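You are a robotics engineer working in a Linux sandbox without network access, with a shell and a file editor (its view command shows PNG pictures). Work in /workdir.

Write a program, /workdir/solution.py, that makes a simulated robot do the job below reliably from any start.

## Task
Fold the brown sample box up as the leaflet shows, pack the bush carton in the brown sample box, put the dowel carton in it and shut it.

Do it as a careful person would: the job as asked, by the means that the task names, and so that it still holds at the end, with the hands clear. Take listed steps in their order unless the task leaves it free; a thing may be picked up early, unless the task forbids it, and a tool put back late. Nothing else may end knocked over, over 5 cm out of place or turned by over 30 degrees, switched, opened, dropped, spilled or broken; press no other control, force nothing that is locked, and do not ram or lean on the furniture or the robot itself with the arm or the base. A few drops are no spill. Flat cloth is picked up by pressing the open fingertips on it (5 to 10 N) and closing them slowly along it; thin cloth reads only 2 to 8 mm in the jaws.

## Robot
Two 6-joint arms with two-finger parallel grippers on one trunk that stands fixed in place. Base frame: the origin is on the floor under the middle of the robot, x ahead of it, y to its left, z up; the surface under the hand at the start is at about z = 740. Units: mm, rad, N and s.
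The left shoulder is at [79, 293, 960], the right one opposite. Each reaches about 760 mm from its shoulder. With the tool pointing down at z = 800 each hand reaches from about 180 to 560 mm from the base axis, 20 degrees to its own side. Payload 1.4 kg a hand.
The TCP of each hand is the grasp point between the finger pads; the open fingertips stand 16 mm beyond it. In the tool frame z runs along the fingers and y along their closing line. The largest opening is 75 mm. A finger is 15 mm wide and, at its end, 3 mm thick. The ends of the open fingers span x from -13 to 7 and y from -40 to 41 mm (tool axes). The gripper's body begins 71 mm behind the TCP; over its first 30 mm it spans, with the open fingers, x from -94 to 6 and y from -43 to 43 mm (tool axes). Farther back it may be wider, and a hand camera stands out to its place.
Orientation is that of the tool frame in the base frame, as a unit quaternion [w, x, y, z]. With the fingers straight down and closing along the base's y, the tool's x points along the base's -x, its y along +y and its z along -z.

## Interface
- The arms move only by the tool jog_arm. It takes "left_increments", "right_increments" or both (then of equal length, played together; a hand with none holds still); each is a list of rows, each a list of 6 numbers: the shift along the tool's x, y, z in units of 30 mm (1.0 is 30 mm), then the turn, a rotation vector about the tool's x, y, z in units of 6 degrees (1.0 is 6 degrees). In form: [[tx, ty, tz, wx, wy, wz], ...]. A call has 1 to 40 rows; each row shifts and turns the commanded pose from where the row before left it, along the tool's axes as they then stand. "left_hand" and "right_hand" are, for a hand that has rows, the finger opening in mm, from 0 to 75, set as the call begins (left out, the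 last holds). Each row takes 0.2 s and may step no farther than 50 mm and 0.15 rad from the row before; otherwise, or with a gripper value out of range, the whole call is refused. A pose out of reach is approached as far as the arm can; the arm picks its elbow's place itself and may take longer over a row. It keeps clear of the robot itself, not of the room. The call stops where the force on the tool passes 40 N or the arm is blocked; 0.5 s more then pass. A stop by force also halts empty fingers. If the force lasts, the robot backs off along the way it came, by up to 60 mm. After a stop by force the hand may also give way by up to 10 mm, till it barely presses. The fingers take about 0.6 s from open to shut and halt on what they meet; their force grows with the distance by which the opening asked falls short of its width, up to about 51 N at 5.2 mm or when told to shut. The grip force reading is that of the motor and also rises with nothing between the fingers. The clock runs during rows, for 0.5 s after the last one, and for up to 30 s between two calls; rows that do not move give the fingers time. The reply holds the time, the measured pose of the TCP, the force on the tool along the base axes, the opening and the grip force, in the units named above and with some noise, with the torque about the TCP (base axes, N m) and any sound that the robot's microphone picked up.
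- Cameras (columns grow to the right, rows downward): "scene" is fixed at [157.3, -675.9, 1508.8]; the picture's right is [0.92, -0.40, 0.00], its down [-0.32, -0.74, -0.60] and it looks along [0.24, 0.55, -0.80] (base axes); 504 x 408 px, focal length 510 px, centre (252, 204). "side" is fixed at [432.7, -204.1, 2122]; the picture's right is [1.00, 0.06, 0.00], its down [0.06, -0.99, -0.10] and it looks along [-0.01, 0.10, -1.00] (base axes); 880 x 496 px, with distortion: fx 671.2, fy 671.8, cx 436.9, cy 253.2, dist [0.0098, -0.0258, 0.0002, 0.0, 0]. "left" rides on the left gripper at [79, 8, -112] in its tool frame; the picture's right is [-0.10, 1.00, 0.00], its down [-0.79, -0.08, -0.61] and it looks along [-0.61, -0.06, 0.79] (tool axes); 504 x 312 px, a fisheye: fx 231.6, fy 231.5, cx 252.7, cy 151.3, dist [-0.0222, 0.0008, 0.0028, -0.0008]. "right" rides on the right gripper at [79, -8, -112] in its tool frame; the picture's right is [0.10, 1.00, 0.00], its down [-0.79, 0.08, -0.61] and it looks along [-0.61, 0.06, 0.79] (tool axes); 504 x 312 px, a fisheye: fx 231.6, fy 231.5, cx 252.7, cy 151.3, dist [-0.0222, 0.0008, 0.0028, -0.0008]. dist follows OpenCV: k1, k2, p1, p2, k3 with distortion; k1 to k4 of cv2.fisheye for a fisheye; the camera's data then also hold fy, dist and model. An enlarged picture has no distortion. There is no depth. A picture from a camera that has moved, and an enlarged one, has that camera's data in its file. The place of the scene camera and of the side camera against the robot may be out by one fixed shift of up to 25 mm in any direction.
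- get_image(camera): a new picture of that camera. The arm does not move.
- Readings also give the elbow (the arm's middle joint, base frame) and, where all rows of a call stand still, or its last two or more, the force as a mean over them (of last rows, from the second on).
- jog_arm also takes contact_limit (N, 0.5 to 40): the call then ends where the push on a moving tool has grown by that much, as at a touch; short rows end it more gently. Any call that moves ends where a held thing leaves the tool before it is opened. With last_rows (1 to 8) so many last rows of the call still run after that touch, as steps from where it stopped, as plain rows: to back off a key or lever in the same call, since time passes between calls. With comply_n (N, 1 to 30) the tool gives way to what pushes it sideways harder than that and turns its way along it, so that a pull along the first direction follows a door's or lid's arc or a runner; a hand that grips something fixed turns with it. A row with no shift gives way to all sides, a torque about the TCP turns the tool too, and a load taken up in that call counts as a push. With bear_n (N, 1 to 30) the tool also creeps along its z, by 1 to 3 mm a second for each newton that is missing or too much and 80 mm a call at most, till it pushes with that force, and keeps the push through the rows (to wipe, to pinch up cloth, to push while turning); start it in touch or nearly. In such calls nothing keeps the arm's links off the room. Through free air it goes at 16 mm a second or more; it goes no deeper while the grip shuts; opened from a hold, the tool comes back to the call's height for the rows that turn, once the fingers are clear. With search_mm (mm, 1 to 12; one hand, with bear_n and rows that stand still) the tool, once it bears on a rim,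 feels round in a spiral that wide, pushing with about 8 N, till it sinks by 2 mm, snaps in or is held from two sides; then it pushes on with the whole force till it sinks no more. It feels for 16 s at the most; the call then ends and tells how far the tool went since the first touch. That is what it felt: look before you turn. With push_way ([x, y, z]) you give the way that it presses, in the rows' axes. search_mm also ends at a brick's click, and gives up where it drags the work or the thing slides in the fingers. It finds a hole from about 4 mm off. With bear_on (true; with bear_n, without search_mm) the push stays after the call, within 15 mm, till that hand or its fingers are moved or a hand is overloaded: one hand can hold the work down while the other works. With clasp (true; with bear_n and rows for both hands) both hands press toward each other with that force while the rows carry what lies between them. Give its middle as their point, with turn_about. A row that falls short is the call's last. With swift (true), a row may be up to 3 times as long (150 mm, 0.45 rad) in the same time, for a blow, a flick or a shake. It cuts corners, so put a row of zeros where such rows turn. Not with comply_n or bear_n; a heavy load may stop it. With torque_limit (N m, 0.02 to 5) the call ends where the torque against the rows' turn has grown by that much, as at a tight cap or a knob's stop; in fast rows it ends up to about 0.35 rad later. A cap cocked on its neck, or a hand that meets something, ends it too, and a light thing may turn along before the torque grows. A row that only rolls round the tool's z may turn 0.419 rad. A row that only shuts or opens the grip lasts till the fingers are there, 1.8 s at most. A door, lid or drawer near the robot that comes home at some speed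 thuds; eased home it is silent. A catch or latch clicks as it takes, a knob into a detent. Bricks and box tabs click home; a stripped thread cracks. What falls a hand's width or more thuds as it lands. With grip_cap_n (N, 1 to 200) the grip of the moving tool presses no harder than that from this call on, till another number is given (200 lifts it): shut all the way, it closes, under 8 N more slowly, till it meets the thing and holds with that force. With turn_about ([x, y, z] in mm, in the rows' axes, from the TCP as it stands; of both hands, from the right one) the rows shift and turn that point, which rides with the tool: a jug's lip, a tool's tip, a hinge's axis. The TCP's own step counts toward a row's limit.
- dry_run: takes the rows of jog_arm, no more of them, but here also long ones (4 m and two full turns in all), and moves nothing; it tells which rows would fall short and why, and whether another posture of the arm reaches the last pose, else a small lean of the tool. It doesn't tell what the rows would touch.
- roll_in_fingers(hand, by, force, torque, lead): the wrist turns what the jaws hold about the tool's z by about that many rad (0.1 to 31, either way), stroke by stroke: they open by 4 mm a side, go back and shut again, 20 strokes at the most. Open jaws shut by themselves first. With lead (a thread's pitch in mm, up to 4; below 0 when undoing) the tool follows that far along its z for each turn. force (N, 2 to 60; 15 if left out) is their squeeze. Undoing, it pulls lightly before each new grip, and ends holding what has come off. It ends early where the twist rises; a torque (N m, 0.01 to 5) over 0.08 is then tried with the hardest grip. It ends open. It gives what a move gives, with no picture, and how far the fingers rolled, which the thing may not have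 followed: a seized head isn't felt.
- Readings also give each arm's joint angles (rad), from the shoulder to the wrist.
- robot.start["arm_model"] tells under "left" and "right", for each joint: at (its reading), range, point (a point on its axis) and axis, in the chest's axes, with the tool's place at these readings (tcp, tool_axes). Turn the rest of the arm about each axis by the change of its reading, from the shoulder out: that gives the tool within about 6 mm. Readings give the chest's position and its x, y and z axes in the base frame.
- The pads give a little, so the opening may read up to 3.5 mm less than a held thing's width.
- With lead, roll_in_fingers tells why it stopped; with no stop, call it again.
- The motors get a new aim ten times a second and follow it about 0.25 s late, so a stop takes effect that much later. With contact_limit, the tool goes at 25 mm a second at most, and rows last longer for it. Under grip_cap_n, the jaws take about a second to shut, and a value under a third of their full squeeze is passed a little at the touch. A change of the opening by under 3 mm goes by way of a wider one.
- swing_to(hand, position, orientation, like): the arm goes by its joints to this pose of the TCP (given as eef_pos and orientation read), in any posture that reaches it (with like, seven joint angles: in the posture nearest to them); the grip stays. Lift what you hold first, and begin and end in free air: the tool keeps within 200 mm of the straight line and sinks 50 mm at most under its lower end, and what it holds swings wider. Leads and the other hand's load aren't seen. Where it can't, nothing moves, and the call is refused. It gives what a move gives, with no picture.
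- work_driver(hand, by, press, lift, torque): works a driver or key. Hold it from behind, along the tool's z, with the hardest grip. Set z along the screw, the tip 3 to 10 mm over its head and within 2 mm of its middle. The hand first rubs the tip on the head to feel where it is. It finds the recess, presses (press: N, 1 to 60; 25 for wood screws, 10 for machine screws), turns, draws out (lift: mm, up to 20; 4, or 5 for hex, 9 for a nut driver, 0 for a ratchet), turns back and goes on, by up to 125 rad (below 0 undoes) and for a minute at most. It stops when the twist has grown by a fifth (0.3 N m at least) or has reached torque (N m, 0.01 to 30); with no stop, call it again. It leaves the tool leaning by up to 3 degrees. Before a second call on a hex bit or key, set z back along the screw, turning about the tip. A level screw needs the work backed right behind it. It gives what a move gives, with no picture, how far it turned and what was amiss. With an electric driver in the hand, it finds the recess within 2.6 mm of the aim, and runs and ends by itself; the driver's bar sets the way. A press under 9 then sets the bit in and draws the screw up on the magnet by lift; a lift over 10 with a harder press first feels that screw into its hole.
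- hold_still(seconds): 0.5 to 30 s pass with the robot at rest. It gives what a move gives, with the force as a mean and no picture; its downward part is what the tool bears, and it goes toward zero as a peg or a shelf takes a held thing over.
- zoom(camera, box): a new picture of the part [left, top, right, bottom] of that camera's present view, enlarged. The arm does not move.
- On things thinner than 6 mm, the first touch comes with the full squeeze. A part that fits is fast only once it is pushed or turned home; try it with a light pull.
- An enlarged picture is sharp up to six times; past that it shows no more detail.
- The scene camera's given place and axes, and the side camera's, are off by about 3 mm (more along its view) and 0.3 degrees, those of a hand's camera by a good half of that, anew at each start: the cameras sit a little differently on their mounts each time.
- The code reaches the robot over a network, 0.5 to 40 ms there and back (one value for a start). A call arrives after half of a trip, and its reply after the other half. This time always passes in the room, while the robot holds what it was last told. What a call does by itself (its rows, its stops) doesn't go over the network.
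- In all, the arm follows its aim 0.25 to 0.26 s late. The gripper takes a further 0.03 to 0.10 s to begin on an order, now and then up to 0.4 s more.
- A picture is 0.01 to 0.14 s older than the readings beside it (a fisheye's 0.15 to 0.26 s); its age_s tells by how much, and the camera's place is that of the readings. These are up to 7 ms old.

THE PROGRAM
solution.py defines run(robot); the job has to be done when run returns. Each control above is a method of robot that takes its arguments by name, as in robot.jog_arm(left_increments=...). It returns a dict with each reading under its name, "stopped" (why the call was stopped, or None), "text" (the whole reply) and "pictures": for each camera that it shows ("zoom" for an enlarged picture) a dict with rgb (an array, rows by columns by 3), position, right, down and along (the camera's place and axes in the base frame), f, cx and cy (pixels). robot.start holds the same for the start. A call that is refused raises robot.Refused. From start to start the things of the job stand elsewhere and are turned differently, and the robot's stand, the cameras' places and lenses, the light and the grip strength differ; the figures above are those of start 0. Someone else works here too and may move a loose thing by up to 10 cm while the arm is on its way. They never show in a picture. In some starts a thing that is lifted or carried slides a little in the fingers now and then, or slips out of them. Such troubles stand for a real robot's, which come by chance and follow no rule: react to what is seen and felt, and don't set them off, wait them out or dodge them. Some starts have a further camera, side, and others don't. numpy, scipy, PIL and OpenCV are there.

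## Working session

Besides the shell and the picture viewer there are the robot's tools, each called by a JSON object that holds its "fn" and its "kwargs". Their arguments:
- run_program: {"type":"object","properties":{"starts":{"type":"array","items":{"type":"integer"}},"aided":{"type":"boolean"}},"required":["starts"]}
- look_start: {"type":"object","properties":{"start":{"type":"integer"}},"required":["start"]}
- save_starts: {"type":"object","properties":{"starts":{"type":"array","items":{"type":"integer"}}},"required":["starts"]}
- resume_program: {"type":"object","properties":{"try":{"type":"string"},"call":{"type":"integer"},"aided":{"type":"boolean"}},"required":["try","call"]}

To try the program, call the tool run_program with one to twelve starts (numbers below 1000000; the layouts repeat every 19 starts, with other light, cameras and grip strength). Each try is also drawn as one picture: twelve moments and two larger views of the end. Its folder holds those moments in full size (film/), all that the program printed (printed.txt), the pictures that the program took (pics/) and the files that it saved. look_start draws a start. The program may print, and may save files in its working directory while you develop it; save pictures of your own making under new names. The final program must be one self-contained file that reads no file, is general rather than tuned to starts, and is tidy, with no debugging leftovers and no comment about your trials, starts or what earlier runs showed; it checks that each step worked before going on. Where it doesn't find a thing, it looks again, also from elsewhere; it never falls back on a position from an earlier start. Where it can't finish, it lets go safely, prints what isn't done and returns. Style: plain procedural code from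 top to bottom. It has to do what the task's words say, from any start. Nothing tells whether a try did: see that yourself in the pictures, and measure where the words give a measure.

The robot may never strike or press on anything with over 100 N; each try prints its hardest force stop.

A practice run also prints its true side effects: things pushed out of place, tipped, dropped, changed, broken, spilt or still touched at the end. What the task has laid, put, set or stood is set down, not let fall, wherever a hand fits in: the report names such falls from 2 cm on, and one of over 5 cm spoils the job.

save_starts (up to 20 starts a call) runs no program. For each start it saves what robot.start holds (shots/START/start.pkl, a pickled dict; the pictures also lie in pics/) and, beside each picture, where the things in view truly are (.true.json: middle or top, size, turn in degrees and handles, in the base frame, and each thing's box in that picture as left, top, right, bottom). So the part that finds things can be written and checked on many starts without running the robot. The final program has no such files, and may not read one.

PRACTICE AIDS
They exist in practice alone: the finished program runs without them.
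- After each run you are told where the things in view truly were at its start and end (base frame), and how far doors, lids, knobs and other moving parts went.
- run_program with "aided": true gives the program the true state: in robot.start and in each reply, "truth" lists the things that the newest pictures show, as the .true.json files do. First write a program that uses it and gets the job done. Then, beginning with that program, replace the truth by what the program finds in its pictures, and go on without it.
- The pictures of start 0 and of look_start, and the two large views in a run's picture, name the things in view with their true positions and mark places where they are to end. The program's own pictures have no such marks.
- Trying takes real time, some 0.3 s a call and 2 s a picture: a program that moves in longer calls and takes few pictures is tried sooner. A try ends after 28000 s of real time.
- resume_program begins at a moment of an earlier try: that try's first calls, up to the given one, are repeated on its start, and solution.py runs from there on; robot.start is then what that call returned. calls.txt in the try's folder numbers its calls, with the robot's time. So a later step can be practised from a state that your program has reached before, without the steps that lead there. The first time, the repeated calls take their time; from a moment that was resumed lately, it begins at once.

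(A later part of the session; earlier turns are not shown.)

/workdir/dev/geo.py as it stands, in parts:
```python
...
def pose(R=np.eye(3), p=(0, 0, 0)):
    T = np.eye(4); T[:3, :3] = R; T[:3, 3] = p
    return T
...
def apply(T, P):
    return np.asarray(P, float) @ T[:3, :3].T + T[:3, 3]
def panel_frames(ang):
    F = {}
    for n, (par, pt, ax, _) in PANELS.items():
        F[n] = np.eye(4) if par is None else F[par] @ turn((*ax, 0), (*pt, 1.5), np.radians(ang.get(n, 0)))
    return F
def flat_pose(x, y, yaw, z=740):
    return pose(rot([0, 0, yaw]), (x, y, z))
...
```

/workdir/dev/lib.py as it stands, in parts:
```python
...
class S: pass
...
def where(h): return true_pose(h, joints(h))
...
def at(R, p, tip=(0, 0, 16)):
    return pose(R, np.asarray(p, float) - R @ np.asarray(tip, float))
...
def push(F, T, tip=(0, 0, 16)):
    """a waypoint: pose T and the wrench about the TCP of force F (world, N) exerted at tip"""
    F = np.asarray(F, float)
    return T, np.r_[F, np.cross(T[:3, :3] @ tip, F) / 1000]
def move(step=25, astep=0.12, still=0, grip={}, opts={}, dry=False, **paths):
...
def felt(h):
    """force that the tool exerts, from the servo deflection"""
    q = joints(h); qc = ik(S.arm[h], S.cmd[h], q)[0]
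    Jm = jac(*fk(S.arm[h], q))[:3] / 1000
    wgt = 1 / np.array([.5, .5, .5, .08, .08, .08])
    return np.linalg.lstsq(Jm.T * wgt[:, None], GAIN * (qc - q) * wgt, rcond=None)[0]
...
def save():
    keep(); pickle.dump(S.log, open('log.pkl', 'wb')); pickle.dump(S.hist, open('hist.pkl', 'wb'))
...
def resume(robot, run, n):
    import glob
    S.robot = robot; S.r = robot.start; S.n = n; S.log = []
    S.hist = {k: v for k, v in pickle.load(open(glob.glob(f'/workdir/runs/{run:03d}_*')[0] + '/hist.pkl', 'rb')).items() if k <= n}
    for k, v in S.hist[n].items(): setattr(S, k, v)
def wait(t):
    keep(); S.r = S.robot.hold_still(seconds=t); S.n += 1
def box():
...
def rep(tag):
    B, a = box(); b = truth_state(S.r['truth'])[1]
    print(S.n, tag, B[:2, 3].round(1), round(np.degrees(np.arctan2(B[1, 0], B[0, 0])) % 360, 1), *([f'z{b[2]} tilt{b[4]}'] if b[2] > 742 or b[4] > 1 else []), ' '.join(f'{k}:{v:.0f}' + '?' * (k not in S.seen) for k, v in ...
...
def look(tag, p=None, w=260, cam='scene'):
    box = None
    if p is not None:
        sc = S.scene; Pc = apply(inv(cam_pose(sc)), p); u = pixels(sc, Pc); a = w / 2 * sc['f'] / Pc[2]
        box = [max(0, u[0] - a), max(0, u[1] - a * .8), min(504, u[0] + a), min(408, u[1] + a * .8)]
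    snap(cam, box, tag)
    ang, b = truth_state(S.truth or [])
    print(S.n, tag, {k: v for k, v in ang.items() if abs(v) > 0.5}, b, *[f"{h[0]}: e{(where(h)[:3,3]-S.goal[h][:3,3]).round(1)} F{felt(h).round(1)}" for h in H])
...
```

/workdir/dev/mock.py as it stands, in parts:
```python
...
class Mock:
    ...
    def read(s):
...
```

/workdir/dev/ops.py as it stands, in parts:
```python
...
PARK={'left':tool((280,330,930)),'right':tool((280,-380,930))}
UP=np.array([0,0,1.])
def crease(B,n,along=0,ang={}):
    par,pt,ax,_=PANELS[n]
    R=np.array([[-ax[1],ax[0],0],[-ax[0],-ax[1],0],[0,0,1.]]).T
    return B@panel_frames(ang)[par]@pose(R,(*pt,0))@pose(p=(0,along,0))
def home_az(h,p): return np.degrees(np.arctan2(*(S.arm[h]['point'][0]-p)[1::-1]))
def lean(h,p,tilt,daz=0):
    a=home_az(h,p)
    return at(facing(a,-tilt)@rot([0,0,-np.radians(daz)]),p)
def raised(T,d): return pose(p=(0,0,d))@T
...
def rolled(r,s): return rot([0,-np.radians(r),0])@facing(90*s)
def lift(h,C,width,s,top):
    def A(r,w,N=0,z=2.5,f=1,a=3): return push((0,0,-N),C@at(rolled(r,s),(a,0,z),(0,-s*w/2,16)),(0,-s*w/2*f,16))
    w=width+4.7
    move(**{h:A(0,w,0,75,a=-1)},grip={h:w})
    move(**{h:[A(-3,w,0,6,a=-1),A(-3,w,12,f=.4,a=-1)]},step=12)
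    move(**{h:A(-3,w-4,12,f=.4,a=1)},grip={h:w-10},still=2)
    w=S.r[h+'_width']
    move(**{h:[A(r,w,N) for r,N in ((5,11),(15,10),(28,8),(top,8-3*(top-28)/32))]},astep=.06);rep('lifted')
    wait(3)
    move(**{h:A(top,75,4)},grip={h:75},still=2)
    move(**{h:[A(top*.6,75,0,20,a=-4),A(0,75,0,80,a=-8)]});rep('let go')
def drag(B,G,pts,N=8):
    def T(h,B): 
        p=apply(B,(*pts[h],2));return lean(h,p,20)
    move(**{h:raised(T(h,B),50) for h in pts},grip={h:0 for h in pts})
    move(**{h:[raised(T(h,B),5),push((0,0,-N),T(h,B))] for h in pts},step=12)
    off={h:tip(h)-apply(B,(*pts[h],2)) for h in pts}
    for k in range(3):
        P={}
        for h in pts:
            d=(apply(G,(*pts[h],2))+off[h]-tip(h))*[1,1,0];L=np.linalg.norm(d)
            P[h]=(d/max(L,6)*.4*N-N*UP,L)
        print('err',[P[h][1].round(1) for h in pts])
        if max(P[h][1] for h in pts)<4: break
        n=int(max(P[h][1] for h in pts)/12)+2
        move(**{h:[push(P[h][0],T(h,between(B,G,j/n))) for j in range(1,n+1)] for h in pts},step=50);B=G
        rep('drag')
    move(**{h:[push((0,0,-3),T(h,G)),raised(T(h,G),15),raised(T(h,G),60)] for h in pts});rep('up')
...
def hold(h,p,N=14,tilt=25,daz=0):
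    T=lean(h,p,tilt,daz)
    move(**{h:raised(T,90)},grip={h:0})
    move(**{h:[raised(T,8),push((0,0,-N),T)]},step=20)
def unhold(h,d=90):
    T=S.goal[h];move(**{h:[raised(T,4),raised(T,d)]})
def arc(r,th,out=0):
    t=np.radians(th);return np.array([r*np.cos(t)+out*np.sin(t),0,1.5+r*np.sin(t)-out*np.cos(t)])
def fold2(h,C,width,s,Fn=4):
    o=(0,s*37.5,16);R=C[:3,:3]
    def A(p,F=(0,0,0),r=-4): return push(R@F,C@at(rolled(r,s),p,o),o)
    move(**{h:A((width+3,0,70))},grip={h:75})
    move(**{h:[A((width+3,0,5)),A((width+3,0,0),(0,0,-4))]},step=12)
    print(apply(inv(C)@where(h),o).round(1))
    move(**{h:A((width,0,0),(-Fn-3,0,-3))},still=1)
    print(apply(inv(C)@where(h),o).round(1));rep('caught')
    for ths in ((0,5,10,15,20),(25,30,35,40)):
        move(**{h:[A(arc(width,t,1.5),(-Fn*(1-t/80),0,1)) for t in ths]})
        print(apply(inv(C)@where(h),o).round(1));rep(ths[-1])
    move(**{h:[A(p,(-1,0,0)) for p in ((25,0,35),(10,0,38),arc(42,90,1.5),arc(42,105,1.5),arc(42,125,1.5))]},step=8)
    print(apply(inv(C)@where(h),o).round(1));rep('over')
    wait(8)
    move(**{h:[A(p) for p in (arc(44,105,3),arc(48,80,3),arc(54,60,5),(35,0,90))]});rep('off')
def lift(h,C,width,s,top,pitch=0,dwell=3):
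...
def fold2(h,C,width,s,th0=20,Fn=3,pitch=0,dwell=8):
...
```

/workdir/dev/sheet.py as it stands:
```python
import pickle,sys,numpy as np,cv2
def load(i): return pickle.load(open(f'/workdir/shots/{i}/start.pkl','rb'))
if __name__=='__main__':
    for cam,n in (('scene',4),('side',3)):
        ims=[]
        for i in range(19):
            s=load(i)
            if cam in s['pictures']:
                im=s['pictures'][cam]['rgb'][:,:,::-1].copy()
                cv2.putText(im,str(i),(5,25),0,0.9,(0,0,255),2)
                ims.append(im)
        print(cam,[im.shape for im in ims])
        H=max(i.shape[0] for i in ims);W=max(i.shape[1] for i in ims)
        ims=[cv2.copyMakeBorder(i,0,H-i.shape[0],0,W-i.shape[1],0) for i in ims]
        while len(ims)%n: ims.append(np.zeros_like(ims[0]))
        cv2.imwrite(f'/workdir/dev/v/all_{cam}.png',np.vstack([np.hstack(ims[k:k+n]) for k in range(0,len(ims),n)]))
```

{"fn": "resume_program", "kwargs": {"try": "026_start0", "call": 45, "aided": true}}

```text
start 0: the program ran to its end; ended at 250 s after 70 calls; force stops 0; side effects: none; picture: runs/031_start0/film.png
truly, at the start (base frame, mm): brown sample box middle [389.0, -144.0, 741.0], turned -175.0 degrees; bush carton middle [468.0, 199.0, 748.0], turned 18.0 degrees; brown sample box inside top [389.0, -146.0, 743.0], turned -175.0 degrees; dowel carton middle [366.0, 298.0, 748.0], turned -1.0 degrees; brown sample box inner wall middle [376.0, 21.0, 741.0], turned to -0.0 degrees (shut 90.0, open 0.0); brown sample box wall top middle [378.0, -10.0, 741.0], turned to -0.0 degrees (shut 90.0, open 0.0); brown sample box right side middle [270.0, -154.0, 741.0], turned to -0.0 degrees (shut 90.0, open 0.0); brown sample box right front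 ear middle [262.0, -52.0, 741.0], turned to -0.0 degrees (shut 90.0, open 0.0); brown sample box front wall middle [381.0, -40.0, 741.0], turned to -0.0 degrees (shut 90.0, open 0.0); brown sample box right back ear middle [279.0, -256.0, 741.0], turned to 0.0 degrees (shut 90.0, open 0.0); brown sample box left front ear middle [499.0, -32.0, 741.0], turned to -0.0 degrees (shut 90.0, open 0.0); brown sample box back wall middle [398.0, -248.0, 741.0], turned to -0.0 degrees (shut 90.0, open 0.0); brown sample box left side middle [508.0, -135.0, 741.0], turned to -0.0 degrees (shut 90.0, open 0.0); brown sample box right lid wing middle [298.0, -359.0, 741.0], turned to 0.0 degrees (shut 90.0, open 0.0); brown sample box lid middle [406.0, -347.0, 741.0], turned to 0.0 degrees (shut 90.0, open 0.0); brown sample box left back ear middle [516.0, -237.0, 741.0], turned to 0.0 degrees (shut 90.0, open 0.0)
truly, at the end (base frame, mm): brown sample box middle [382.0, -17.0, 742.0], turned 171.0 degrees; bush carton middle [469.0, 206.0, 748.0], turned 12.0 degrees; brown sample box inside top [382.0, -18.0, 743.0], turned 171.0 degrees; dowel carton middle [366.0, 298.0, 748.0], turned -1.0 degrees; brown sample box lid flap middle [335.0, -310.0, 742.0], turned to 0.0 degrees (shut 90.0, open 0.0); brown sample box lid middle [350.0, -217.0, 742.0], turned to -0.0 degrees (shut 90.0, open 0.0); brown sample box right lid wing middle [243.0, -203.0, 742.0], turned to 0.2 degrees (shut 90.0, open 0.0); brown sample box right front ear middle [299.0, 101.0, 767.0], turned to 0.4 degrees (shut 90.0, open 0.0); brown sample box inner wall middle [409.0, 147.0, 742.0], turned to 0.1 degrees (shut 90.0, open 0.0); brown sample box left lid wing middle [456.0, -238.0, 742.0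], turned to 0.4 degrees (shut 90.0, open 0.0); brown sample box wall top middle [404.0, 117.0, 742.0], turned to -0.1 degrees (shut 90.0, open 0.0); brown sample box right back ear middle [266.0, -102.0, 767.0], turned to 0.2 degrees (shut 90.0, open 0.0); brown sample box front wall middle [399.0, 86.0, 742.0], turned to 0.2 degrees (shut 90.0, open 0.0); brown sample box back wall middle [366.0, -120.0, 742.0], turned to 0.0 degrees (shut 90.0, open 0.0); brown sample box left back ear middle [467.0, -134.0, 767.0], turned to 0.1 degrees (shut 90.0, open 0.0); brown sample box right side middle [282.0, 0.0, 767.0], turned to 69.4 degrees (shut 90.0, open 0.0)
truly, parts that move: brown sample box inner wall turns from 90 (shut) to 0 (open) degrees: -0 at the start, -0 to 0.3 on the way, 0.1 at the end; brown sample box wall top turns from 90 (shut) to 0 (open) degrees: -0 at the start, -0.2 to -0 on the way, -0.1 at the end; brown sample box right side turns from 90 (shut) to 0 (open) degrees: -0 at the start, -0 to 119 on the way, 69.4 at the end; brown sample box right front ear turns from 90 (shut) to 0 (open) degrees: -0 at the start, -0 to 0.5 on the way, 0.4 at the end; brown sample box front wall turns from 90 (shut) to 0 (open) degrees: -0 at the start, -0.1 to 0.7 on the way, 0.2 at the end; brown sample box right back ear turns from 90 (shut) to 0 (open) degrees: 0 at the start, 0 to 0.3 on the way, 0.2 at the end; brown sample box left front ear turns from 90 (shut) to 0 (open) degrees: -0 at the start, -0 to 0.2 on the way, 0.1 at the end; brown sample box back wall turns from 90 (shut) to 0 (open) degrees: -0 at the start, -0.1 to 0.2 on the way, 0 at the end
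2 let go [344.9 -63.9] 183.7 side-:13 w 0.0 69.5
land [-5.4  1.   1.2]
grip [0.1 2.3 1.4] 52.1 8.8
56 lifted [348.  -63.8] 183.8 side-:32 w 0.0 50.1
59 let go [347.3 -64.4] 184.0 side-:32 w 0.0 69.9
land [-5.6  1.2  1.2]
   [62] ['stopped in row 3 (right hand): the held thing left the tool; the commanded pose is now the measured one']
STOP 62 stopped in row 3 (right hand): the held thing left the tool; the commanded pose is now the measured one
grip [2.7 1.7 4.8] 44.1 0.5
63 lifted [351.  -64.9] 184.4 side-:39 w 0.0 43.6
66 let go [349.  -65.3] 184.7 side-:39 w 0.0 69.5
land [-5.5  0.9  0.8]
69 shut [354.9 -65.6] 184.5 side-:86 w 0.0 4.7
[3.2 2.1 1.9]
70 over [354.8 -65.6] 184.5 side-:118 w 0.0 5.7
   [72] ['stopped in row 3 (right hand): the held thing left the tool; the commanded pose is now the measured one']
STOP 72 stopped in row 3 (right hand): the held thing left the tool; the commanded pose is now the measured one
74 carried [385.8 -14. ] 173.6 side-:89 w 0.0 2.1
77 let go [383.1 -14. ] 173.6 side-:69 w 0.0 45.2
land [2.7 2.  3.2]
grip [5.1 3.4 3. ] 53.3 10.3
81 lifted [380.5 -14.2] 173.4 side+:17 side-:69 w 0.0 50.8
84 let go [380.8 -14.2] 173.5 side+:17 side-:69 w 0.0 69.8
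land [0.  2.3 3.4]
   [87] ['stopped in row 3 (right hand): the held thing left the tool; the commanded pose is now the measured one']
STOP 87 stopped in row 3 (right hand): the held thing left the tool; the commanded pose is now the measured one
grip [4.1 0.9 6.8] 49.5 0.0
88 lifted [381. -14.] 173.1 side+:15 side-:69 w 0.0 49.0
91 let go [381.2 -14. ] 173.0 side+:14 side-:69 w 0.0 69.9
land [-2.1  2.5  3.3]
grip [2.5 2.4 3.4] 51.7 9.3
95 lifted [381.4 -14.9] 172.3 side+:28 side-:68 w 0.0 49.5
98 let go [381.6 -15.1] 172.3 side+:28 side-:68 w 0.0 69.5
land [-0.5  2.5  3.2]
   [101] ['stopped in row 3 (right hand): the held thing left the tool; the commanded pose is now the measured one']
STOP 101 stopped in row 3 (right hand): the held thing left the tool; the commanded pose is now the measured one
grip [1.6 0.3 6.9] 45.1 0.1
102 lifted [383.2 -14.9] 171.7 side+:76 side-:68 w 0.0 45.5
105 let go [381.2 -15.9] 171.7 side+:42 side-:68 w 0.0 69.5
land [-1.3  3.8  3.1]
108 shut [373.8 -14.7] 170.9 side+:87 side-:68 w 0.0 4.2
[6.3 3.  3.4]
109 over [374.8 -14.7] 170.9 side+:118 side-:68 w 0.0 5.5
113 let go [382.4 -16.7] 170.7 side+:69 side-:68 w 0.0 44.7
115 end {'side+': 69.4} [382.0, -17.0, 742.0, 171.0, 0] l: e[0.9 0.6 1.6] F[-0.1 -0.1 -1.4] r: e[-0.3 -1.2 -0.6] F[0.2 0.4 0.5]
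```

```bash
cd /workdir/dev; cat >> ops.py <<'E'
def crease_pass(h,C,width,s,th0,top=50,pitch=0,dwell=7,carry=None,cap=5):
    tx=5 if pitch>0 else -8 if pitch<0 else 0
    def A(r,w,N=0,z=2.5,f=1,a=-3): return push((0,0,-N),C@at(rolled(r,s)@rot([0,-np.radians(pitch),0]),(a,0,z),(tx,-s*w/2,16)),(tx,-s*w/2*f,16))
    def inner(): return apply(inv(C)@where(h),(tx,-s*W()/2,16)).round(1)
    def W(): return S.r[h+'_width']
    def say(t): print(S.n,t,inner()[::2],W(),S.r[h+'_gripper_force'],'th',box()[1][S.var['n']])
    if th0<22:
        w=width+6
        move(**{h:A(0,w,0,75,a=1)},grip={h:w},opts={'grip_cap_n':200})
        move(**{h:[A(-3,w,0,6,a=1),A(-3,w,11,f=.4,a=1)]},step=12);say('land')
        move(**{h:A(-3,width-2,11,f=.4,a=3)},grip={h:width-7.5},still=2);say('grip')
        w=W()
        move(**{h:[A(r,w,N,a=4) for r,N in ((5,11),(15,10),(28,8),(top,5))]},astep=.06);say('lifted')
        wait(dwell)
        move(**{h:A(top,70,4,a=3)},grip={h:70},still=1)
        move(**{h:[A(top*.7,70,0,15,a=-8),A(0,70,0,80,a=-12)]});rep('let go')
        return
    w=width*np.cos(np.radians(th0))+14
    move(**{h:A(0,w,0,75,a=-5)},grip={h:w})
    move(**{h:[A(0,w,0,6,a=-5),A(0,w,10,a=-5)]},step=12);say('land')
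    move(**{h:A(0,w-10,10,a=-5)},grip={h:0},opts={'grip_cap_n':cap},still=6);say('close')
    if W()>12:
        move(**{h:[A(r,W()-r/12,N) for r,N in ((20,9),(top,6))]},astep=.06);say('rolled')
        wait(3);say('wait')
        for r in (top*.75,top*.5,top*.25,0):
            move(**{h:A(r,W()-3,8)},astep=.05,still=3);say(r)
            if W()<12: break
    if W()<12:
        move(**{h:A(34,5,5,a=-2)},astep=.08,step=8);say('over')
        wait(dwell)
        move(**{h:A(0,5,3,a=-2)},astep=.1)
        if carry is not None:
            move(**{h:A(0,3,0,3,a=-2)},grip={h:0},opts={'grip_cap_n':15},still=3)
            T=S.goal[h];C=carry@C
            move(**{h:raised(carry@T,1)},step=12,astep=.04,still=1);rep('carried')
            move(**{h:A(0,3,4,a=-2)})
    move(**{h:A(0,55,2,a=-5)},grip={h:55},step=13,still=1,opts={'grip_cap_n':200})
    move(**{h:A(0,55,0,80,a=-8)});rep('let go')
def crease_it(h,n,along,width,s,target=58,carry=None,**kw):
    S.var['n']=n
    for k in range(5):
        B,ang=box()
        if ang[n]>target: return
        crease_pass(h,crease(B,n,along,ang),width,s,ang[n],carry=None if carry is None else carry@inv(B),**kw)
E
cat > /workdir/solution.py <<'E'
import sys; sys.path.insert(0,'/workdir/dev')
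from ops import *
def run(robot):
  try:
    resume(robot,26,45)
    crease_it('right','side-',-20,55.3,-1,carry=flat_pose(398,-20,np.radians(173)),top=55)
    crease_it('right','side+',40,55.3,1,top=53,pitch=22)
    move(**PARK)
    look('end',box()[0][:3,3],500)
  finally: save()
E
python3 mock.py "(351,-63,183)" | grep -E "CLEAR|JOINT|Error|ROW|done" | head; python3 mock.py "(393,-20,173)" "{'side-':30,'side+':30}" | grep -E "CLEAR|JOINT|Error|ROW|BODY|done" | head
```

```text
mock doneTraceback (most recent call last):
  File "/workdir/dev/mock.py", line 41, in <module>
    runpy.run_path('/workdir/solution.py')['run'](Mock())
    ~~~~~~~~~~~~~~~~~~~~~~~~~~~~~~~~~~~~~~~~~~~~~^^^^^^^^
  File "/workdir/solution.py", line 6, in run
    crease_it('right','side-',-20,55.3,-1,carry=flat_pose(398,-20,np.radians(173)),top=55)
    ~~~~~~~~~^^^^^^^^^^^^^^^^^^^^^^^^^^^^^^^^^^^^^^^^^^^^^^^^^^^^^^^^^^^^^^^^^^^^^^^^^^^^^
  File "/workdir/dev/ops.py", line 181, in crease_it
    crease_pass(h,crease(B,n,along,ang),width,s,ang[n],carry=None if carry is None else carry@inv(B),**kw)
    ~~~~~~~~~~~^^^^^^^^^^^^^^^^^^^^^^^^^^^^^^^^^^^^^^^^^^^^^^^^^^^^^^^^^^^^^^^^^^^^^^^^^^^^^^^^^^^^^^^^^^^
  File "/workdir/dev/ops.py", line 156, in crease_pass
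    move(**{h:A(0,w,0,75,a=-5)},grip={h:w})
    ~~~~^^^^^^^^^^^^^^^^^^^^^^^^^^^^^^^^^^^
  File "/workdir/dev/lib.py", line 80, in move
    if e > 1: raise RuntimeError(f'UNREACHABLE {h} {T[:3, 3].round()} {q.round(2)} {e:.1f}')
              ^^^^^^^^^^^^^^^^^^^^^^^^^^^^^^^^^^^^^^^^^^^^^^^^^^^^^^^^^^^^^^^^^^^^^^^^^^^^^^
RuntimeError: UNREACHABLE right [507. -54. 831.] [ 0.57  1.34  0.25  1.46  1.54 -0.85] 6.0
```

{"fn": "resume_program", "kwargs": {"try": "026_start0", "call": 45, "aided": true}}

```text
start 0: the program crashed; ended at 156 s after 31 calls; force stops 0; side effects: none; picture: runs/032_start0/film.png
truly, at the start (base frame, mm): brown sample box middle [389.0, -144.0, 741.0], turned -175.0 degrees; bush carton middle [468.0, 199.0, 748.0], turned 18.0 degrees; brown sample box inside top [389.0, -146.0, 743.0], turned -175.0 degrees; dowel carton middle [366.0, 298.0, 748.0], turned -1.0 degrees; brown sample box inner wall middle [376.0, 21.0, 741.0], turned to -0.0 degrees (shut 90.0, open 0.0); brown sample box wall top middle [378.0, -10.0, 741.0], turned to -0.0 degrees (shut 90.0, open 0.0); brown sample box right side middle [270.0, -154.0, 741.0], turned to -0.0 degrees (shut 90.0, open 0.0); brown sample box right front ear middle [262.0, -52.0, 741.0], turned to -0.0 degrees (shut 90.0, open 0.0); brown sample box front wall middle [381.0, -40.0, 741.0], turned to -0.0 degrees (shut 90.0, open 0.0); brown sample box right back ear middle [279.0, -256.0, 741.0], turned to 0.0 degrees (shut 90.0, open 0.0); brown sample box left front ear middle [499.0, -32.0, 741.0], turned to -0.0 degrees (shut 90.0, open 0.0); brown sample box back wall middle [398.0, -248.0, 741.0], turned to -0.0 degrees (shut 90.0, open 0.0); brown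 sample box left side middle [508.0, -135.0, 741.0], turned to -0.0 degrees (shut 90.0, open 0.0); brown sample box right lid wing middle [298.0, -359.0, 741.0], turned to 0.0 degrees (shut 90.0, open 0.0); brown sample box lid middle [406.0, -347.0, 741.0], turned to 0.0 degrees (shut 90.0, open 0.0); brown sample box left back ear middle [516.0, -237.0, 741.0], turned to 0.0 degrees (shut 90.0, open 0.0)
truly, at the end (base frame, mm): brown sample box middle [392.0, -23.0, 741.0], turned 174.0 degrees; bush carton middle [468.0, 201.0, 748.0], turned 17.0 degrees; brown sample box inside top [392.0, -25.0, 743.0], turned 174.0 degrees; dowel carton middle [366.0, 298.0, 748.0], turned -1.0 degrees; brown sample box left side middle [491.0, -33.0, 768.0], turned to 74.6 degrees (shut 90.0, open 0.0); brown sample box left back ear middle [480.0, -135.0, 768.0], turned to 0.1 degrees (shut 90.0, open 0.0); brown sample box left front ear middle [502.0, 69.0, 768.0], turned to 0.0 degrees (shut 90.0, open 0.0); brown sample box back wall middle [381.0, -127.0, 741.0], turned to 0.0 degrees (shut 90.0, open 0.0); brown sample box front wall middle [404.0, 81.0, 742.0], turned to 0.2 degrees (shut 90.0, open 0.0); brown sample box wall top middle [407.0, 111.0, 742.0], turned to -0.1 degrees (shut 90.0, open 0.0); brown sample box left lid wing middle [478.0, -240.0, 742.0], turned to 0.4 degrees (shut 90.0, open 0.0); box leaflet middle [678.0, -158.0, 873.0], turned -88.0 degrees; brown sample box lid middle [371.0, -225.0, 741.0], turned to -0.0 degrees (shut 90.0, open 0.0); brown sample box inner wall middle [410.0, 142.0, 742.0], turned to 0.2 degrees (shut 90.0, open 0.0); brown sample box right side middle [274.0, -10.0, 742.0], turned to 0.2 degrees (shut 90.0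, open 0.0); brown sample box right back ear middle [263.0, -112.0, 742.0], turned to 0.1 degrees (shut 90.0, open 0.0)
truly, parts that move: brown sample box inner wall turns from 90 (shut) to 0 (open) degrees: -0 at the start, -0 to 0.3 on the way, 0.2 at the end; brown sample box wall top turns from 90 (shut) to 0 (open) degrees: -0 at the start, -0.1 to -0 on the way, -0.1 at the end; brown sample box right side turns from 90 (shut) to 0 (open) degrees: -0 at the start, -0 to 0.2 on the way, 0.2 at the end; brown sample box right front ear turns from 90 (shut) to 0 (open) degrees: -0 at the start, -0 to 0.3 on the way, 0.2 at the end; brown sample box front wall turns from 90 (shut) to 0 (open) degrees: -0 at the start, -0.1 to 0.3 on the way, 0.2 at the end; brown sample box right back ear turns from 90 (shut) to 0 (open) degrees: 0 at the start, 0 to 0.1 on the way, 0.1 at the end; brown sample box left front ear turns from 90 (shut) to 0 (open) degrees: -0 at the start, -0 to 0.2 on the way, 0 at the end; brown sample box back wall turns from 90 (shut) to 0 (open) degrees: -0 at the start, -0 to 0.1 on the way, 0 at the end
47 land [-0.2  0.9] 61.1 0.2 th 0.1
48 grip [6.6 0.6] 49.5 7.0 th 0.6
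49 lifted [2.9 6.8] 49.5 6.8 th 57.2
52 let go [351.6 -63.8] 183.6 side-:30 w 0.0 70.5
54 land [-4.9  1. ] 61.4 0.0 th 30.3
55 close [-3.5  1.2] 50.6 4.4 th 30.8
56 rolled [ 1.5 11.2] 35.8 8.8 th 93.8
57 wait [ 1.6 11.3] 35.6 7.8 th 93.9
58 41.25 [ 3.2 10.7] 35.2 5.5 th 82.7
59 27.5 [ 5.3 10.5] 34.8 4.0 th 69.8
60 13.75 [8.2 9.6] 34.6 2.8 th 57.2
61 0 [11.6  9.4] 31.5 4.5 th 47.4
63 let go [356.  -64.4] 184.3 side-:47 w 0.0 54.5
65 land [-5.3  1.1] 51.5 0.0 th 47.4
66 close [-1.5  1.4] 21.1 1.9 th 69.4
67 rolled [-2.8  4.2] 10.1 12.0 th 131.5
68 wait [-3.   4.3] 11.6 7.8 th 130.0
69 41.25 [-3.   3.6] 2.9 7.7 th 128.9
70 over [-2.2  4.5] 2.9 7.9 th 123.6
74 carried [393.1 -22.8] 174.1 side-:89 w 0.0 2.6
Traceback (most recent call last):
  File "solution.py", line 6, in run
    crease_it('right','side-',-20,55.3,-1,carry=flat_pose(398,-20,np.radians(173)),top=55)
    ~~~~~~~~~^^^^^^^^^^^^^^^^^^^^^^^^^^^^^^^^^^^^^^^^^^^^^^^^^^^^^^^^^^^^^^^^^^^^^^^^^^^^^
  File "/workdir/dev/ops.py", line 181, in crease_it
    crease_pass(h,crease(B,n,along,ang),width,s,ang[n],carry=None if carry is None else carry@inv(B),**kw)
    ~~~~~~~~~~~^^^^^^^^^^^^^^^^^^^^^^^^^^^^^^^^^^^^^^^^^^^^^^^^^^^^^^^^^^^^^^^^^^^^^^^^^^^^^^^^^^^^^^^^^^^
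  File "/workdir/dev/ops.py", line 175, in crease_pass
    move(**{h:A(0,55,0,80,a=-8)});rep('let go')
    ~~~~^^^^^^^^^^^^^^^^^^^^^^^^^
  File "/workdir/dev/lib.py", line 80, in move
    if e > 1: raise RuntimeError(f'UNREACHABLE {h} {T[:3, 3].round()} {q.round(2)} {e:.1f}')
              ^^^^^^^^^^^^^^^^^^^^^^^^^^^^^^^^^^^^^^^^^^^^^^^^^^^^^^^^^^^^^^^^^^^^^^^^^^^^^^
RuntimeError: UNREACHABLE right [506. -53. 836.] [ 0.57  1.33  0.25  1.46  1.54 -0.85] 9.0
```

```bash
cd /workdir/dev
tail -3 ../runs/032_start0/calls.txt; cat > /workdir/solution.py <<'E'
import sys; sys.path.insert(0,'/workdir/dev')
from ops import *
def run(robot):
  try:
    resume(robot,32,76)
    h='right';s=-1;B,ang=box();C=crease(B,'side-',-30)
    def A(r,d,N=0): return push((0,0,-N),C@pose(p=(0,0,1.5))@at(rolled(r,s)@rot([0,-np.radians(20),0]),arc(d,90+r)-[0,0,1.5],(5,0,16)))
    move(right=A(0,25))
    move(right=A(0,25),grip={h:0},opts={'grip_cap_n':15},still=6);rep('pinch')
    for r,N in ((25,3),(40,5),(50,6),(60,7),(66,8)):
        move(right=A(r,25,N),astep=.08);rep(r);print(S.r['right_gripper_force'],felt(h).round(1))
    wait(8);look('over',apply(C,(0,0,20)),250)
    move(right=A(5,25),astep=.1)
    move(right=A(5,25),grip={h:40},opts={'grip_cap_n':200},still=2);rep('open')
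    move(right=A(5,80));rep('up')
    crease_it('right','side+',40,55.3,1,top=53,pitch=22)
    move(**PARK)
    look('end',box()[0][:3,3],500)
  finally: save()
E
python3 mock.py "(392,-23,174)" "{'side-':30,'side+':30}" 2>&1| grep -E "CLEAR|JOINT|Error|ROW|BODY|done" | head
```

```text
74 154.1 s jog_arm
75 155.1 s jog_arm
76 156.2 s jog_arm
  BODY 83 right 200
mock done
```

{"fn": "resume_program", "kwargs": {"try": "032_start0", "call": 76, "aided": true}}

```text
start 0: the program ran to its end; ended at 283 s after 50 calls; force stops 0; side effects: none; picture: runs/033_start0/film.png
truly, at the start (base frame, mm): brown sample box middle [389.0, -144.0, 741.0], turned -175.0 degrees; bush carton middle [468.0, 199.0, 748.0], turned 18.0 degrees; brown sample box inside top [389.0, -146.0, 743.0], turned -175.0 degrees; dowel carton middle [366.0, 298.0, 748.0], turned -1.0 degrees; brown sample box inner wall middle [376.0, 21.0, 741.0], turned to -0.0 degrees (shut 90.0, open 0.0); brown sample box wall top middle [378.0, -10.0, 741.0], turned to -0.0 degrees (shut 90.0, open 0.0); brown sample box right side middle [270.0, -154.0, 741.0], turned to -0.0 degrees (shut 90.0, open 0.0); brown sample box right front ear middle [262.0, -52.0, 741.0], turned to -0.0 degrees (shut 90.0, open 0.0); brown sample box front wall middle [381.0, -40.0, 741.0], turned to -0.0 degrees (shut 90.0, open 0.0); brown sample box right back ear middle [279.0, -256.0, 741.0], turned to 0.0 degrees (shut 90.0, open 0.0); brown sample box left front ear middle [499.0, -32.0, 741.0], turned to -0.0 degrees (shut 90.0, open 0.0); brown sample box back wall middle [398.0, -248.0, 741.0], turned to -0.0 degrees (shut 90.0, open 0.0); brown sample box left side middle [508.0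, -135.0, 741.0], turned to -0.0 degrees (shut 90.0, open 0.0); brown sample box right lid wing middle [298.0, -359.0, 741.0], turned to 0.0 degrees (shut 90.0, open 0.0); brown sample box lid middle [406.0, -347.0, 741.0], turned to 0.0 degrees (shut 90.0, open 0.0); brown sample box left back ear middle [516.0, -237.0, 741.0], turned to 0.0 degrees (shut 90.0, open 0.0)
truly, at the end (base frame, mm): brown sample box middle [400.0, -26.0, 741.0], turned 172.0 degrees; bush carton middle [468.0, 202.0, 748.0], turned 16.0 degrees; brown sample box inside top [400.0, -28.0, 743.0], turned 172.0 degrees; dowel carton middle [366.0, 298.0, 748.0], turned -1.0 degrees; brown sample box lid flap middle [359.0, -321.0, 742.0], turned to 0.0 degrees (shut 90.0, open 0.0); brown sample box right lid wing middle [265.0, -216.0, 742.0], turned to 0.3 degrees (shut 90.0, open 0.0); brown sample box lid middle [372.0, -228.0, 742.0], turned to -0.0 degrees (shut 90.0, open 0.0); brown sample box right front ear middle [315.0, 89.0, 768.0], turned to -1.1 degrees (shut 90.0, open 0.0); brown sample box left lid wing middle [479.0, -246.0, 742.0], turned to 0.5 degrees (shut 90.0, open 0.0); brown sample box inner wall middle [423.0, 138.0, 742.0], turned to 0.1 degrees (shut 90.0, open 0.0); brown sample box right back ear middle [287.0, -114.0, 768.0], turned to 0.3 degrees (shut 90.0, open 0.0); brown sample box wall top middle [419.0, 108.0, 742.0], turned to -0.1 degrees (shut 90.0, open 0.0); brown sample box back wall middle [386.0, -130.0, 742.0], turned to 0.0 degrees (shut 90.0, open 0.0); brown sample box front wall middle [415.0, 77.0, 742.0], turned to 0.1 degrees (shut 90.0, open 0.0); brown sample box left back ear middle [487.0, -140.0, 769.0], turned to -18.1 degrees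 (shut 90.0, open 0.0); brown sample box right side middle [301.0, -13.0, 768.0], turned to 72.2 degrees (shut 90.0, open 0.0)
truly, parts that move: brown sample box inner wall turns from 90 (shut) to 0 (open) degrees: -0 at the start, -0 to 0.3 on the way, 0.1 at the end; brown sample box wall top turns from 90 (shut) to 0 (open) degrees: -0 at the start, -0.1 to -0 on the way, -0.1 at the end; brown sample box right side turns from 90 (shut) to 0 (open) degrees: -0 at the start, -0 to 126.6 on the way, 72.2 at the end; brown sample box right front ear turns from 90 (shut) to 0 (open) degrees: -0 at the start, -1.1 to 0.3 on the way, -1.1 at the end; brown sample box front wall turns from 90 (shut) to 0 (open) degrees: -0 at the start, -0.1 to 0.9 on the way, 0.1 at the end; brown sample box right back ear turns from 90 (shut) to 0 (open) degrees: 0 at the start, 0 to 0.5 on the way, 0.3 at the end; brown sample box left front ear turns from 90 (shut) to 0 (open) degrees: -0 at the start, -39.8 to 0.2 on the way, -17.9 at the end; brown sample box back wall turns from 90 (shut) to 0 (open) degrees: -0 at the start, -0.2 to 0.4 on the way, 0 at the end
78 pinch [391.2 -23. ] 173.7 side-:90 w 0.0 2.6
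79 25 [391.2 -23. ] 173.7 side-:114 w 0.0 2.6
15.3 [ 1.2  0.1 -4. ]
80 40 [392.8 -22.8] 173.9 side-:129 w 0.0 2.6
15.4 [ 1.  -0.  -5.5]
81 50 [393.  -22.8] 174.0 side-:138 fear-:-2 bear-:-2 w 0.0 2.7
15.7 [ 1.4 -0.1 -6.1]
82 60 [393.  -22.8] 174.0 side-:143 fear-:-13 bear-:-13 w 0.0 4.7
14.7 [ 0.4 -0.2 -6.5]
83 66 [393.  -22.8] 174.0 side-:147 fear-:-22 bear-:-22 w 0.0 6.2
17.5 [-0.5 -0.3 -7.8]
85 over {'side-': 151.6, 'bear-': -40.1, 'fear-': -39.8} [393.0, -23.0, 741.0, 174.0, 0] l: e[0.7 0.4 0.1] F[-0.  -0.1 -0.2] r: e[0.2 2.5 1. ] F[-0.4 -0.5 -7.3]
87 open [392.3 -23.3] 174.0 side-:90 fear-:-18 bear-:-18 w 0.0 39.6
88 up [392.3 -23.3] 174.0 side-:90 fear-:-18 bear-:-18 w 0.0 39.6
90 land [2.5 3.3] 61.8 0.1 th 0.2
91 grip [8.1 3.3] 48.8 5.5 th 0.4
92 lifted [4.7 5.7] 47.3 0.0 th 13.8
95 let go [392. -24.] 173.9 side+:13 side-:89 fear-:-18 bear-:-18 w 0.0 70.3
97 land [2.3 3.5] 61.4 0.0 th 13.5
98 grip [6.4 3.6] 50.8 12.6 th 13.5
99 lifted [0.9 5. ] 47.7 0.0 th 30.9
102 let go [390.6 -24. ] 173.7 side+:31 side-:89 fear-:-18 bear-:-18 w 0.0 70.5
104 land [-1.5  3.2] 61.4 0.1 th 30.9
105 close [-0.1  3.1] 50.3 4.0 th 31.1
106 rolled [-2.   5.1] 43.2 3.3 th 85.6
107 wait [-2.1  5.2] 43.2 3.7 th 85.7
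108 39.75 [-0.8  4.7] 43.2 3.6 th 74.7
109 26.5 [0.7 5.3] 43.2 3.4 th 61.7
110 13.25 [2.1 5.2] 43.2 3.2 th 49.1
111 0 [3.5 5.5] 43.2 3.1 th 35.4
113 let go [390.5 -24.2] 173.4 side+:37 side-:89 fear-:-18 bear-:-18 w 0.0 55.1
115 land [-1.8  3.1] 58.1 0.1 th 36.6
116 close [2.1 3.1] 28.2 1.8 th 60.9
117 rolled [-8.   3.5] 10.8 8.4 th 126.5
118 wait [-8.   3.5] 10.7 8.3 th 126.6
119 39.75 [-8.7  2.5] 4.2 6.9 th 123.7
120 over [-7.8  4. ] 3.5 3.6 th 119.4
124 let go [400.4 -26.3] 172.1 side+:72 side-:88 fear-:-18 bear-:-18 w 0.0 55.2
126 end {'fear+': -1.1, 'bear-': -18.1, 'side+': 72.2} [400.0, -26.0, 741.0, 172.0, 0] l: e[1.2 0.3 1.4] F[-0.1  0.  -1.2] r: e[ 0.6  1.  -0.3] F[-0.2 -0.2  0.2]
```

```bash
cd /workdir/dev
python3 - <<'E'
s=open('ops.py').read()
s=s[:s.index('def lift(h,C,width,s,top):')]+s[s.index('def drag('):s.index('def fold2(')]
open('ops.py','w').write(s)
E
cat >> ops.py <<'E'
def crease_pass(h,C,width,s,th0,top=55,over=55,pitch=20,dwell=7,carry=None):
    tx=5 if pitch>0 else -8 if pitch<0 else 0
    def R(r): return rolled(r,s)@rot([0,-np.radians(pitch),0])
    def A(r,w,a,N=0,z=2.5,f=1): return push((0,0,-N),C@at(R(r),(a,0,z),(tx,-s*w/2,16)),(tx,-s*w/2*f,16))
    def M(r,d,N=0,x=0): return push((0,0,-N),C@at(R(r),arc(d,90+r)+[x,0,0],(tx,0,16)))
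    def inner(): return apply(inv(C)@where(h),(tx,-s*W()/2,16))
    def W(): return S.r[h+'_width']
    def say(t): print(S.n,t,inner()[::2].round(1),W(),S.r[h+'_gripper_force'],'th',box()[1][S.var['n']])
    free={'grip_cap_n':200};span=width*np.cos(np.radians(th0))
    if th0<22:
        w=width+8
        move(**{h:A(0,w,-1,z=75)},grip={h:w},opts=free)
        move(**{h:[A(-3.5,w,-1,z=6),A(-3.5,w,-1,12,f=.3)]},step=12)
        C=C@pose(p=(0,0,inner()[2]-2.5))
        move(**{h:A(-3.8,width-1,0,14,f=.3)},grip={h:width-3.5},still=2);say('grip')
        move(**{h:A(4,W(),2,13)},astep=.06)
        move(**{h:A(4,W(),2,13)},grip={h:width-7.5},still=2);say('tight')
        w=W()
        move(**{h:[A(r,w,4,N) for r,N in ((15,12),(28,9),(top,5))]},astep=.06);say('lifted')
    elif th0<40:
        w=span+14
        move(**{h:A(0,w,-5,z=75)},grip={h:w},opts=free)
        move(**{h:[A(0,w,-5,z=6),A(0,w,-5,10)]},step=12)
        C=C@pose(p=(0,0,inner()[2]-2.5))
        move(**{h:A(0,w-10,-5,11)},grip={h:0},opts={'grip_cap_n':5},still=6);say('close')
        w=W()
        if w>12: move(**{h:[A(r,w-r/12,-3,N) for r,N in ((20,10),(top,7))]},astep=.06);say('rolled')
    else:
        w=span+22
        move(**{h:M(0,80,x=span/2+1)},grip={h:w},opts=free)
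        move(**{h:M(0,15,x=span/2+1)},step=15)
        move(**{h:M(0,15,2)},grip={h:0},opts={'grip_cap_n':15},step=5,still=4);say('pinch')
        move(**{h:[M(25,16,3),M(over,17,6)]},astep=.08);say('over')
        wait(dwell)
        move(**{h:M(-3,16,1)},astep=.1)
        if carry is not None:
            C=carry@C
            move(**{h:M(0,17)},step=12,astep=.04,still=1);rep('carried')
        move(**{h:M(-3,16)},grip={h:45},still=2,opts=free)
        move(**{h:M(0,85)});rep('let go')
        return
    wait(dwell)
    move(**{h:A(top,70,0,4)},grip={h:70},still=1,opts=free)
    move(**{h:[A(top*.7,70,-8,z=15),A(0,70,-12,z=80)]});rep('let go')
def crease_it(h,n,along,width,s,target=75,carry=None,**kw):
    S.var['n']=n
    for k in range(6):
        B,ang=box()
        if ang[n]>target: return
        crease_pass(h,crease(B,n,along,ang),width,s,ang[n],carry=None if carry is None else carry@inv(B),**kw)
def ear(h,n,tilt,over=135,dwell=6):
    B,ang=box();C=crease(B,n,0,ang)
    sx=1 if n[-1]=='+' else -1
    C=C@pose(p=(0,(inv(C)@B@panel_frames(ang)['side'+n[-1]]@[sx*(91.5+36),0,0,1])[1],0))
    d=C[:3,:3]@arc(1e3,over);p=C[:3,3]
    daz=(np.degrees(np.arctan2(d[1],d[0]))-home_az(h,p)+90)%180-90
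    def A(e,out=5,up=0): return lean(h,apply(C,arc(36,e,out))+up*UP,tilt,daz)
    e0=ang[n]
    move(**{h:A(e0,30,50)},grip={h:0})
    move(**{h:[A(e0,30)]+[A(e,o) for e,o in zip(np.linspace(e0,over,12),np.linspace(12,4,12))]},step=12);rep(n)
    wait(dwell)
    move(**{h:[A(over-20,6),A(over-45,10),A(70,20),A(70,20,50)]},step=15);rep('off')
E
cat > /workdir/solution.py <<'E'
import sys; sys.path.insert(0,'/workdir/dev')
from ops import *
def run(robot):
  try:
    resume(robot,26,45)
    crease_it('right','side-',-30,55.3,-1,carry=flat_pose(395,-20,np.radians(173)))
    crease_it('right','side+',40,55.3,1,top=53,over=55,pitch=25,carry=flat_pose(365,-20,np.radians(180)))
    move(right=raised(S.goal['right'],40))
    hold('left',apply(box()[0],(0,-115,2)),12)
    ear('right','bear+',10);ear('right','bear-',20)
    unhold('left')
    hold('right',apply(box()[0],(0,115,2)),12)
    ear('left','fear+',10);ear('left','fear-',20)
    unhold('right')
    move(**PARK)
    look('end',box()[0][:3,3],500)
  finally: save()
E
for a in 0 30 50; do python3 mock.py "(351,-63,183)" "{'side-':$a,'side+':80}" 2>&1| grep -E "JOINT|Error|ROW|BODY" | head -3; python3 mock.py "(395,-20,173)" "{'side+':$a,'side-':80}" 2>&1| grep -E "JOINT|Error|ROW|BODY" | head -3; done;  python3 mock.py "(365,-20,180)" "{'side-':83,'side+':83}" 2>&1| grep -E "CLEAR|JOINT|Error|ROW|BODY|done" | head
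```

```text
  BODY 104 right 139
  BODY 115 left 181
  BODY 86 right 139
  BODY 97 left 181
  BODY 86 right 169
  BODY 49 right 190
  BODY 58 right 190
  BODY 67 right 190
  BODY 104 right 157
  BODY 115 left 197
  BODY 50 right 199
  BODY 61 left 200
mock done
```

```bash
cd /workdir/dev; sed -i 's/,pitch=25,carry=flat_pose(365,-20,np.radians(180)))/,pitch=25,carry=flat_pose(395,-20,np.radians(173)))/' ../solution.py;  python3 mock.py "(395,-20,173)" "{'side-':83,'side+':83}" 2>&1| grep -E "CLEAR|JOINT|Error|ROW|BODY|done" | head
```

```text
mock done
```

{"fn": "resume_program", "kwargs": {"try": "026_start0", "call": 45, "aided": true}}

```text
start 0: the program crashed; ended at 214 s after 55 calls; force stops 0; side effects: none; picture: runs/034_start0/film.png
truly, at the start (base frame, mm): brown sample box middle [389.0, -144.0, 741.0], turned -175.0 degrees; bush carton middle [468.0, 199.0, 748.0], turned 18.0 degrees; brown sample box inside top [389.0, -146.0, 743.0], turned -175.0 degrees; dowel carton middle [366.0, 298.0, 748.0], turned -1.0 degrees; brown sample box inner wall middle [376.0, 21.0, 741.0], turned to -0.0 degrees (shut 90.0, open 0.0); brown sample box wall top middle [378.0, -10.0, 741.0], turned to -0.0 degrees (shut 90.0, open 0.0); brown sample box right side middle [270.0, -154.0, 741.0], turned to -0.0 degrees (shut 90.0, open 0.0); brown sample box right front ear middle [262.0, -52.0, 741.0], turned to -0.0 degrees (shut 90.0, open 0.0); brown sample box front wall middle [381.0, -40.0, 741.0], turned to -0.0 degrees (shut 90.0, open 0.0); brown sample box right back ear middle [279.0, -256.0, 741.0], turned to 0.0 degrees (shut 90.0, open 0.0); brown sample box left front ear middle [499.0, -32.0, 741.0], turned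 to -0.0 degrees (shut 90.0, open 0.0); brown sample box back wall middle [398.0, -248.0, 741.0], turned to -0.0 degrees (shut 90.0, open 0.0); brown sample box left side middle [508.0, -135.0, 741.0], turned to -0.0 degrees (shut 90.0, open 0.0); brown sample box right lid wing middle [298.0, -359.0, 741.0], turned to 0.0 degrees (shut 90.0, open 0.0); brown sample box lid middle [406.0, -347.0, 741.0], turned to 0.0 degrees (shut 90.0, open 0.0); brown sample box left back ear middle [516.0, -237.0, 741.0], turned to 0.0 degrees (shut 90.0, open 0.0)
truly, at the end (base frame, mm): brown sample box middle [316.0, -67.0, 741.0], turned -175.0 degrees; bush carton middle [468.0, 199.0, 748.0], turned 18.0 degrees; brown sample box inside top [317.0, -69.0, 743.0], turned -175.0 degrees; dowel carton middle [366.0, 298.0, 748.0], turned -1.0 degrees; brown sample box right side middle [198.0, -78.0, 742.0], turned to 0.1 degrees (shut 90.0, open 0.0); brown sample box right back ear middle [207.0, -180.0, 742.0], turned to 0.0 degrees (shut 90.0, open 0.0); brown sample box back wall middle [326.0, -171.0, 742.0], turned to 0.0 degrees (shut 90.0, open 0.0); brown sample box right front ear middle [189.0, 24.0, 742.0], turned to 0.3 degrees (shut 90.0, open 0.0); brown sample box right lid wing middle [228.0, -283.0, 742.0], turned to 0.2 degrees (shut 90.0, open 0.0); brown sample box front wall middle [307.0, 36.0, 742.0], turned to 0.0 degrees (shut 90.0, open 0.0); brown sample box lid middle [335.0, -270.0, 742.0], turned to -0.0 degrees (shut 90.0, open 0.0); brown sample box wall top middle [304.0, 67.0, 742.0], turned to -0.1 degrees (shut 90.0, open 0.0); brown sample box left side middle [435.0, -57.0, 742.0], turned to 0.0 degrees (shut 90.0, open 0.0); brown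 sample box left back ear middle [444.0, -159.0, 742.0], turned to 0.1 degrees (shut 90.0, open 0.0); brown sample box inner wall middle [301.0, 97.0, 742.0], turned to 0.2 degrees (shut 90.0, open 0.0); brown sample box left front ear middle [426.0, 45.0, 742.0], turned to 0.3 degrees (shut 90.0, open 0.0)
truly, parts that move: brown sample box inner wall turns from 90 (shut) to 0 (open) degrees: -0 at the start, -0 to 0.3 on the way, 0.2 at the end; brown sample box wall top turns from 90 (shut) to 0 (open) degrees: -0 at the start, -0.1 to -0 on the way, -0.1 at the end; brown sample box right side turns from 90 (shut) to 0 (open) degrees: -0 at the start, -0 to 0.1 on the way, 0.1 at the end; brown sample box right front ear turns from 90 (shut) to 0 (open) degrees: -0 at the start, -0 to 0.3 on the way, 0.3 at the end; brown sample box front wall turns from 90 (shut) to 0 (open) degrees: -0 at the start, -0.1 to 0.4 on the way, 0 at the end; brown sample box right back ear turns from 90 (shut) to 0 (open) degrees: 0 at the start, 0 to 0 on the way, 0 at the end; brown sample box left front ear turns from 90 (shut) to 0 (open) degrees: -0 at the start, -0 to 0.3 on the way, 0.3 at the end; brown sample box back wall turns from 90 (shut) to 0 (open) degrees: -0 at the start, -0 to 0.1 on the way, 0 at the end
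48 grip [5.2 0.4] 51.9 0.0 th 0.0
50 tight [4.6 0.9] 47.7 0.1 th 0.1
51 lifted [5.1 4.8] 47.5 0.1 th 0.0
54 let go [345.8 -62.9] 183.7  w 0.0 70.5
57 grip [4.1 0.7] 52.1 0.1 th 0.0
59 tight [4.2 1. ] 47.8 0.1 th 0.1
60 lifted [4.1 5. ] 47.7 0.0 th 0.0
63 let go [340.8 -64.1] 183.7  w 0.0 69.5
66 grip [5.4 0.4] 51.7 2.9 th 0.0
68 tight [4.6 0.8] 48.0 0.1 th 0.1
69 lifted [4.3 5.5] 47.7 0.1 th 0.0
72 let go [335.2 -65.4] 184.2  w 0.0 69.7
75 grip [5.1 0.5] 51.9 2.1 th 0.0
77 tight [5.  1.1] 47.1 0.0 th 0.0
78 lifted [4.1 5.1] 46.9 0.0 th 0.0
81 let go [330.  -65.9] 184.4  w 0.0 69.9
84 grip [3.7 0.8] 51.7 0.5 th 0.0
86 tight [3.4 1.2] 47.3 0.0 th 0.0
87 lifted [2.2 4.6] 47.1 0.0 th 0.1
90 let go [323.8 -66.6] 184.8  w 0.0 69.9
93 grip [3.9 0.2] 51.7 0.2 th 0.0
95 tight [3.4 0.8] 47.5 0.1 th 0.0
96 lifted [3.8 4.9] 47.2 0.2 th 0.0
99 let go [316.2 -67.5] 185.2  w 0.0 70.2
  BODY 100 right 158
   [100] ["right hand out of reach, approached as far as the arm can: row 10 (row 10: the arm would meet the robot's body; short by 20.0 mm and 0.0 rad)"]
Traceback (most recent call last):
  File "solution.py", line 7, in run
    crease_it('right','side+',40,55.3,1,top=53,over=55,pitch=25,carry=flat_pose(395,-20,np.radians(173)))
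    ~~~~~~~~~^^^^^^^^^^^^^^^^^^^^^^^^^^^^^^^^^^^^^^^^^^^^^^^^^^^^^^^^^^^^^^^^^^^^^^^^^^^^^^^^^^^^^^^^^^^^
  File "/workdir/dev/ops.py", line 103, in crease_it
    crease_pass(h,crease(B,n,along,ang),width,s,ang[n],carry=None if carry is None else carry@inv(B),**kw)
    ~~~~~~~~~~~^^^^^^^^^^^^^^^^^^^^^^^^^^^^^^^^^^^^^^^^^^^^^^^^^^^^^^^^^^^^^^^^^^^^^^^^^^^^^^^^^^^^^^^^^^^
  File "/workdir/dev/ops.py", line 65, in crease_pass
    move(**{h:A(0,w,-1,z=75)},grip={h:w},opts=free)
    ~~~~^^^^^^^^^^^^^^^^^^^^^^^^^^^^^^^^^^^^^^^^^^^
  File "/workdir/dev/lib.py", line 97, in move
    if not S.r['stopped']: raise RuntimeError('short')
                           ^^^^^^^^^^^^^^^^^^^^^^^^^^^
RuntimeError: short
```

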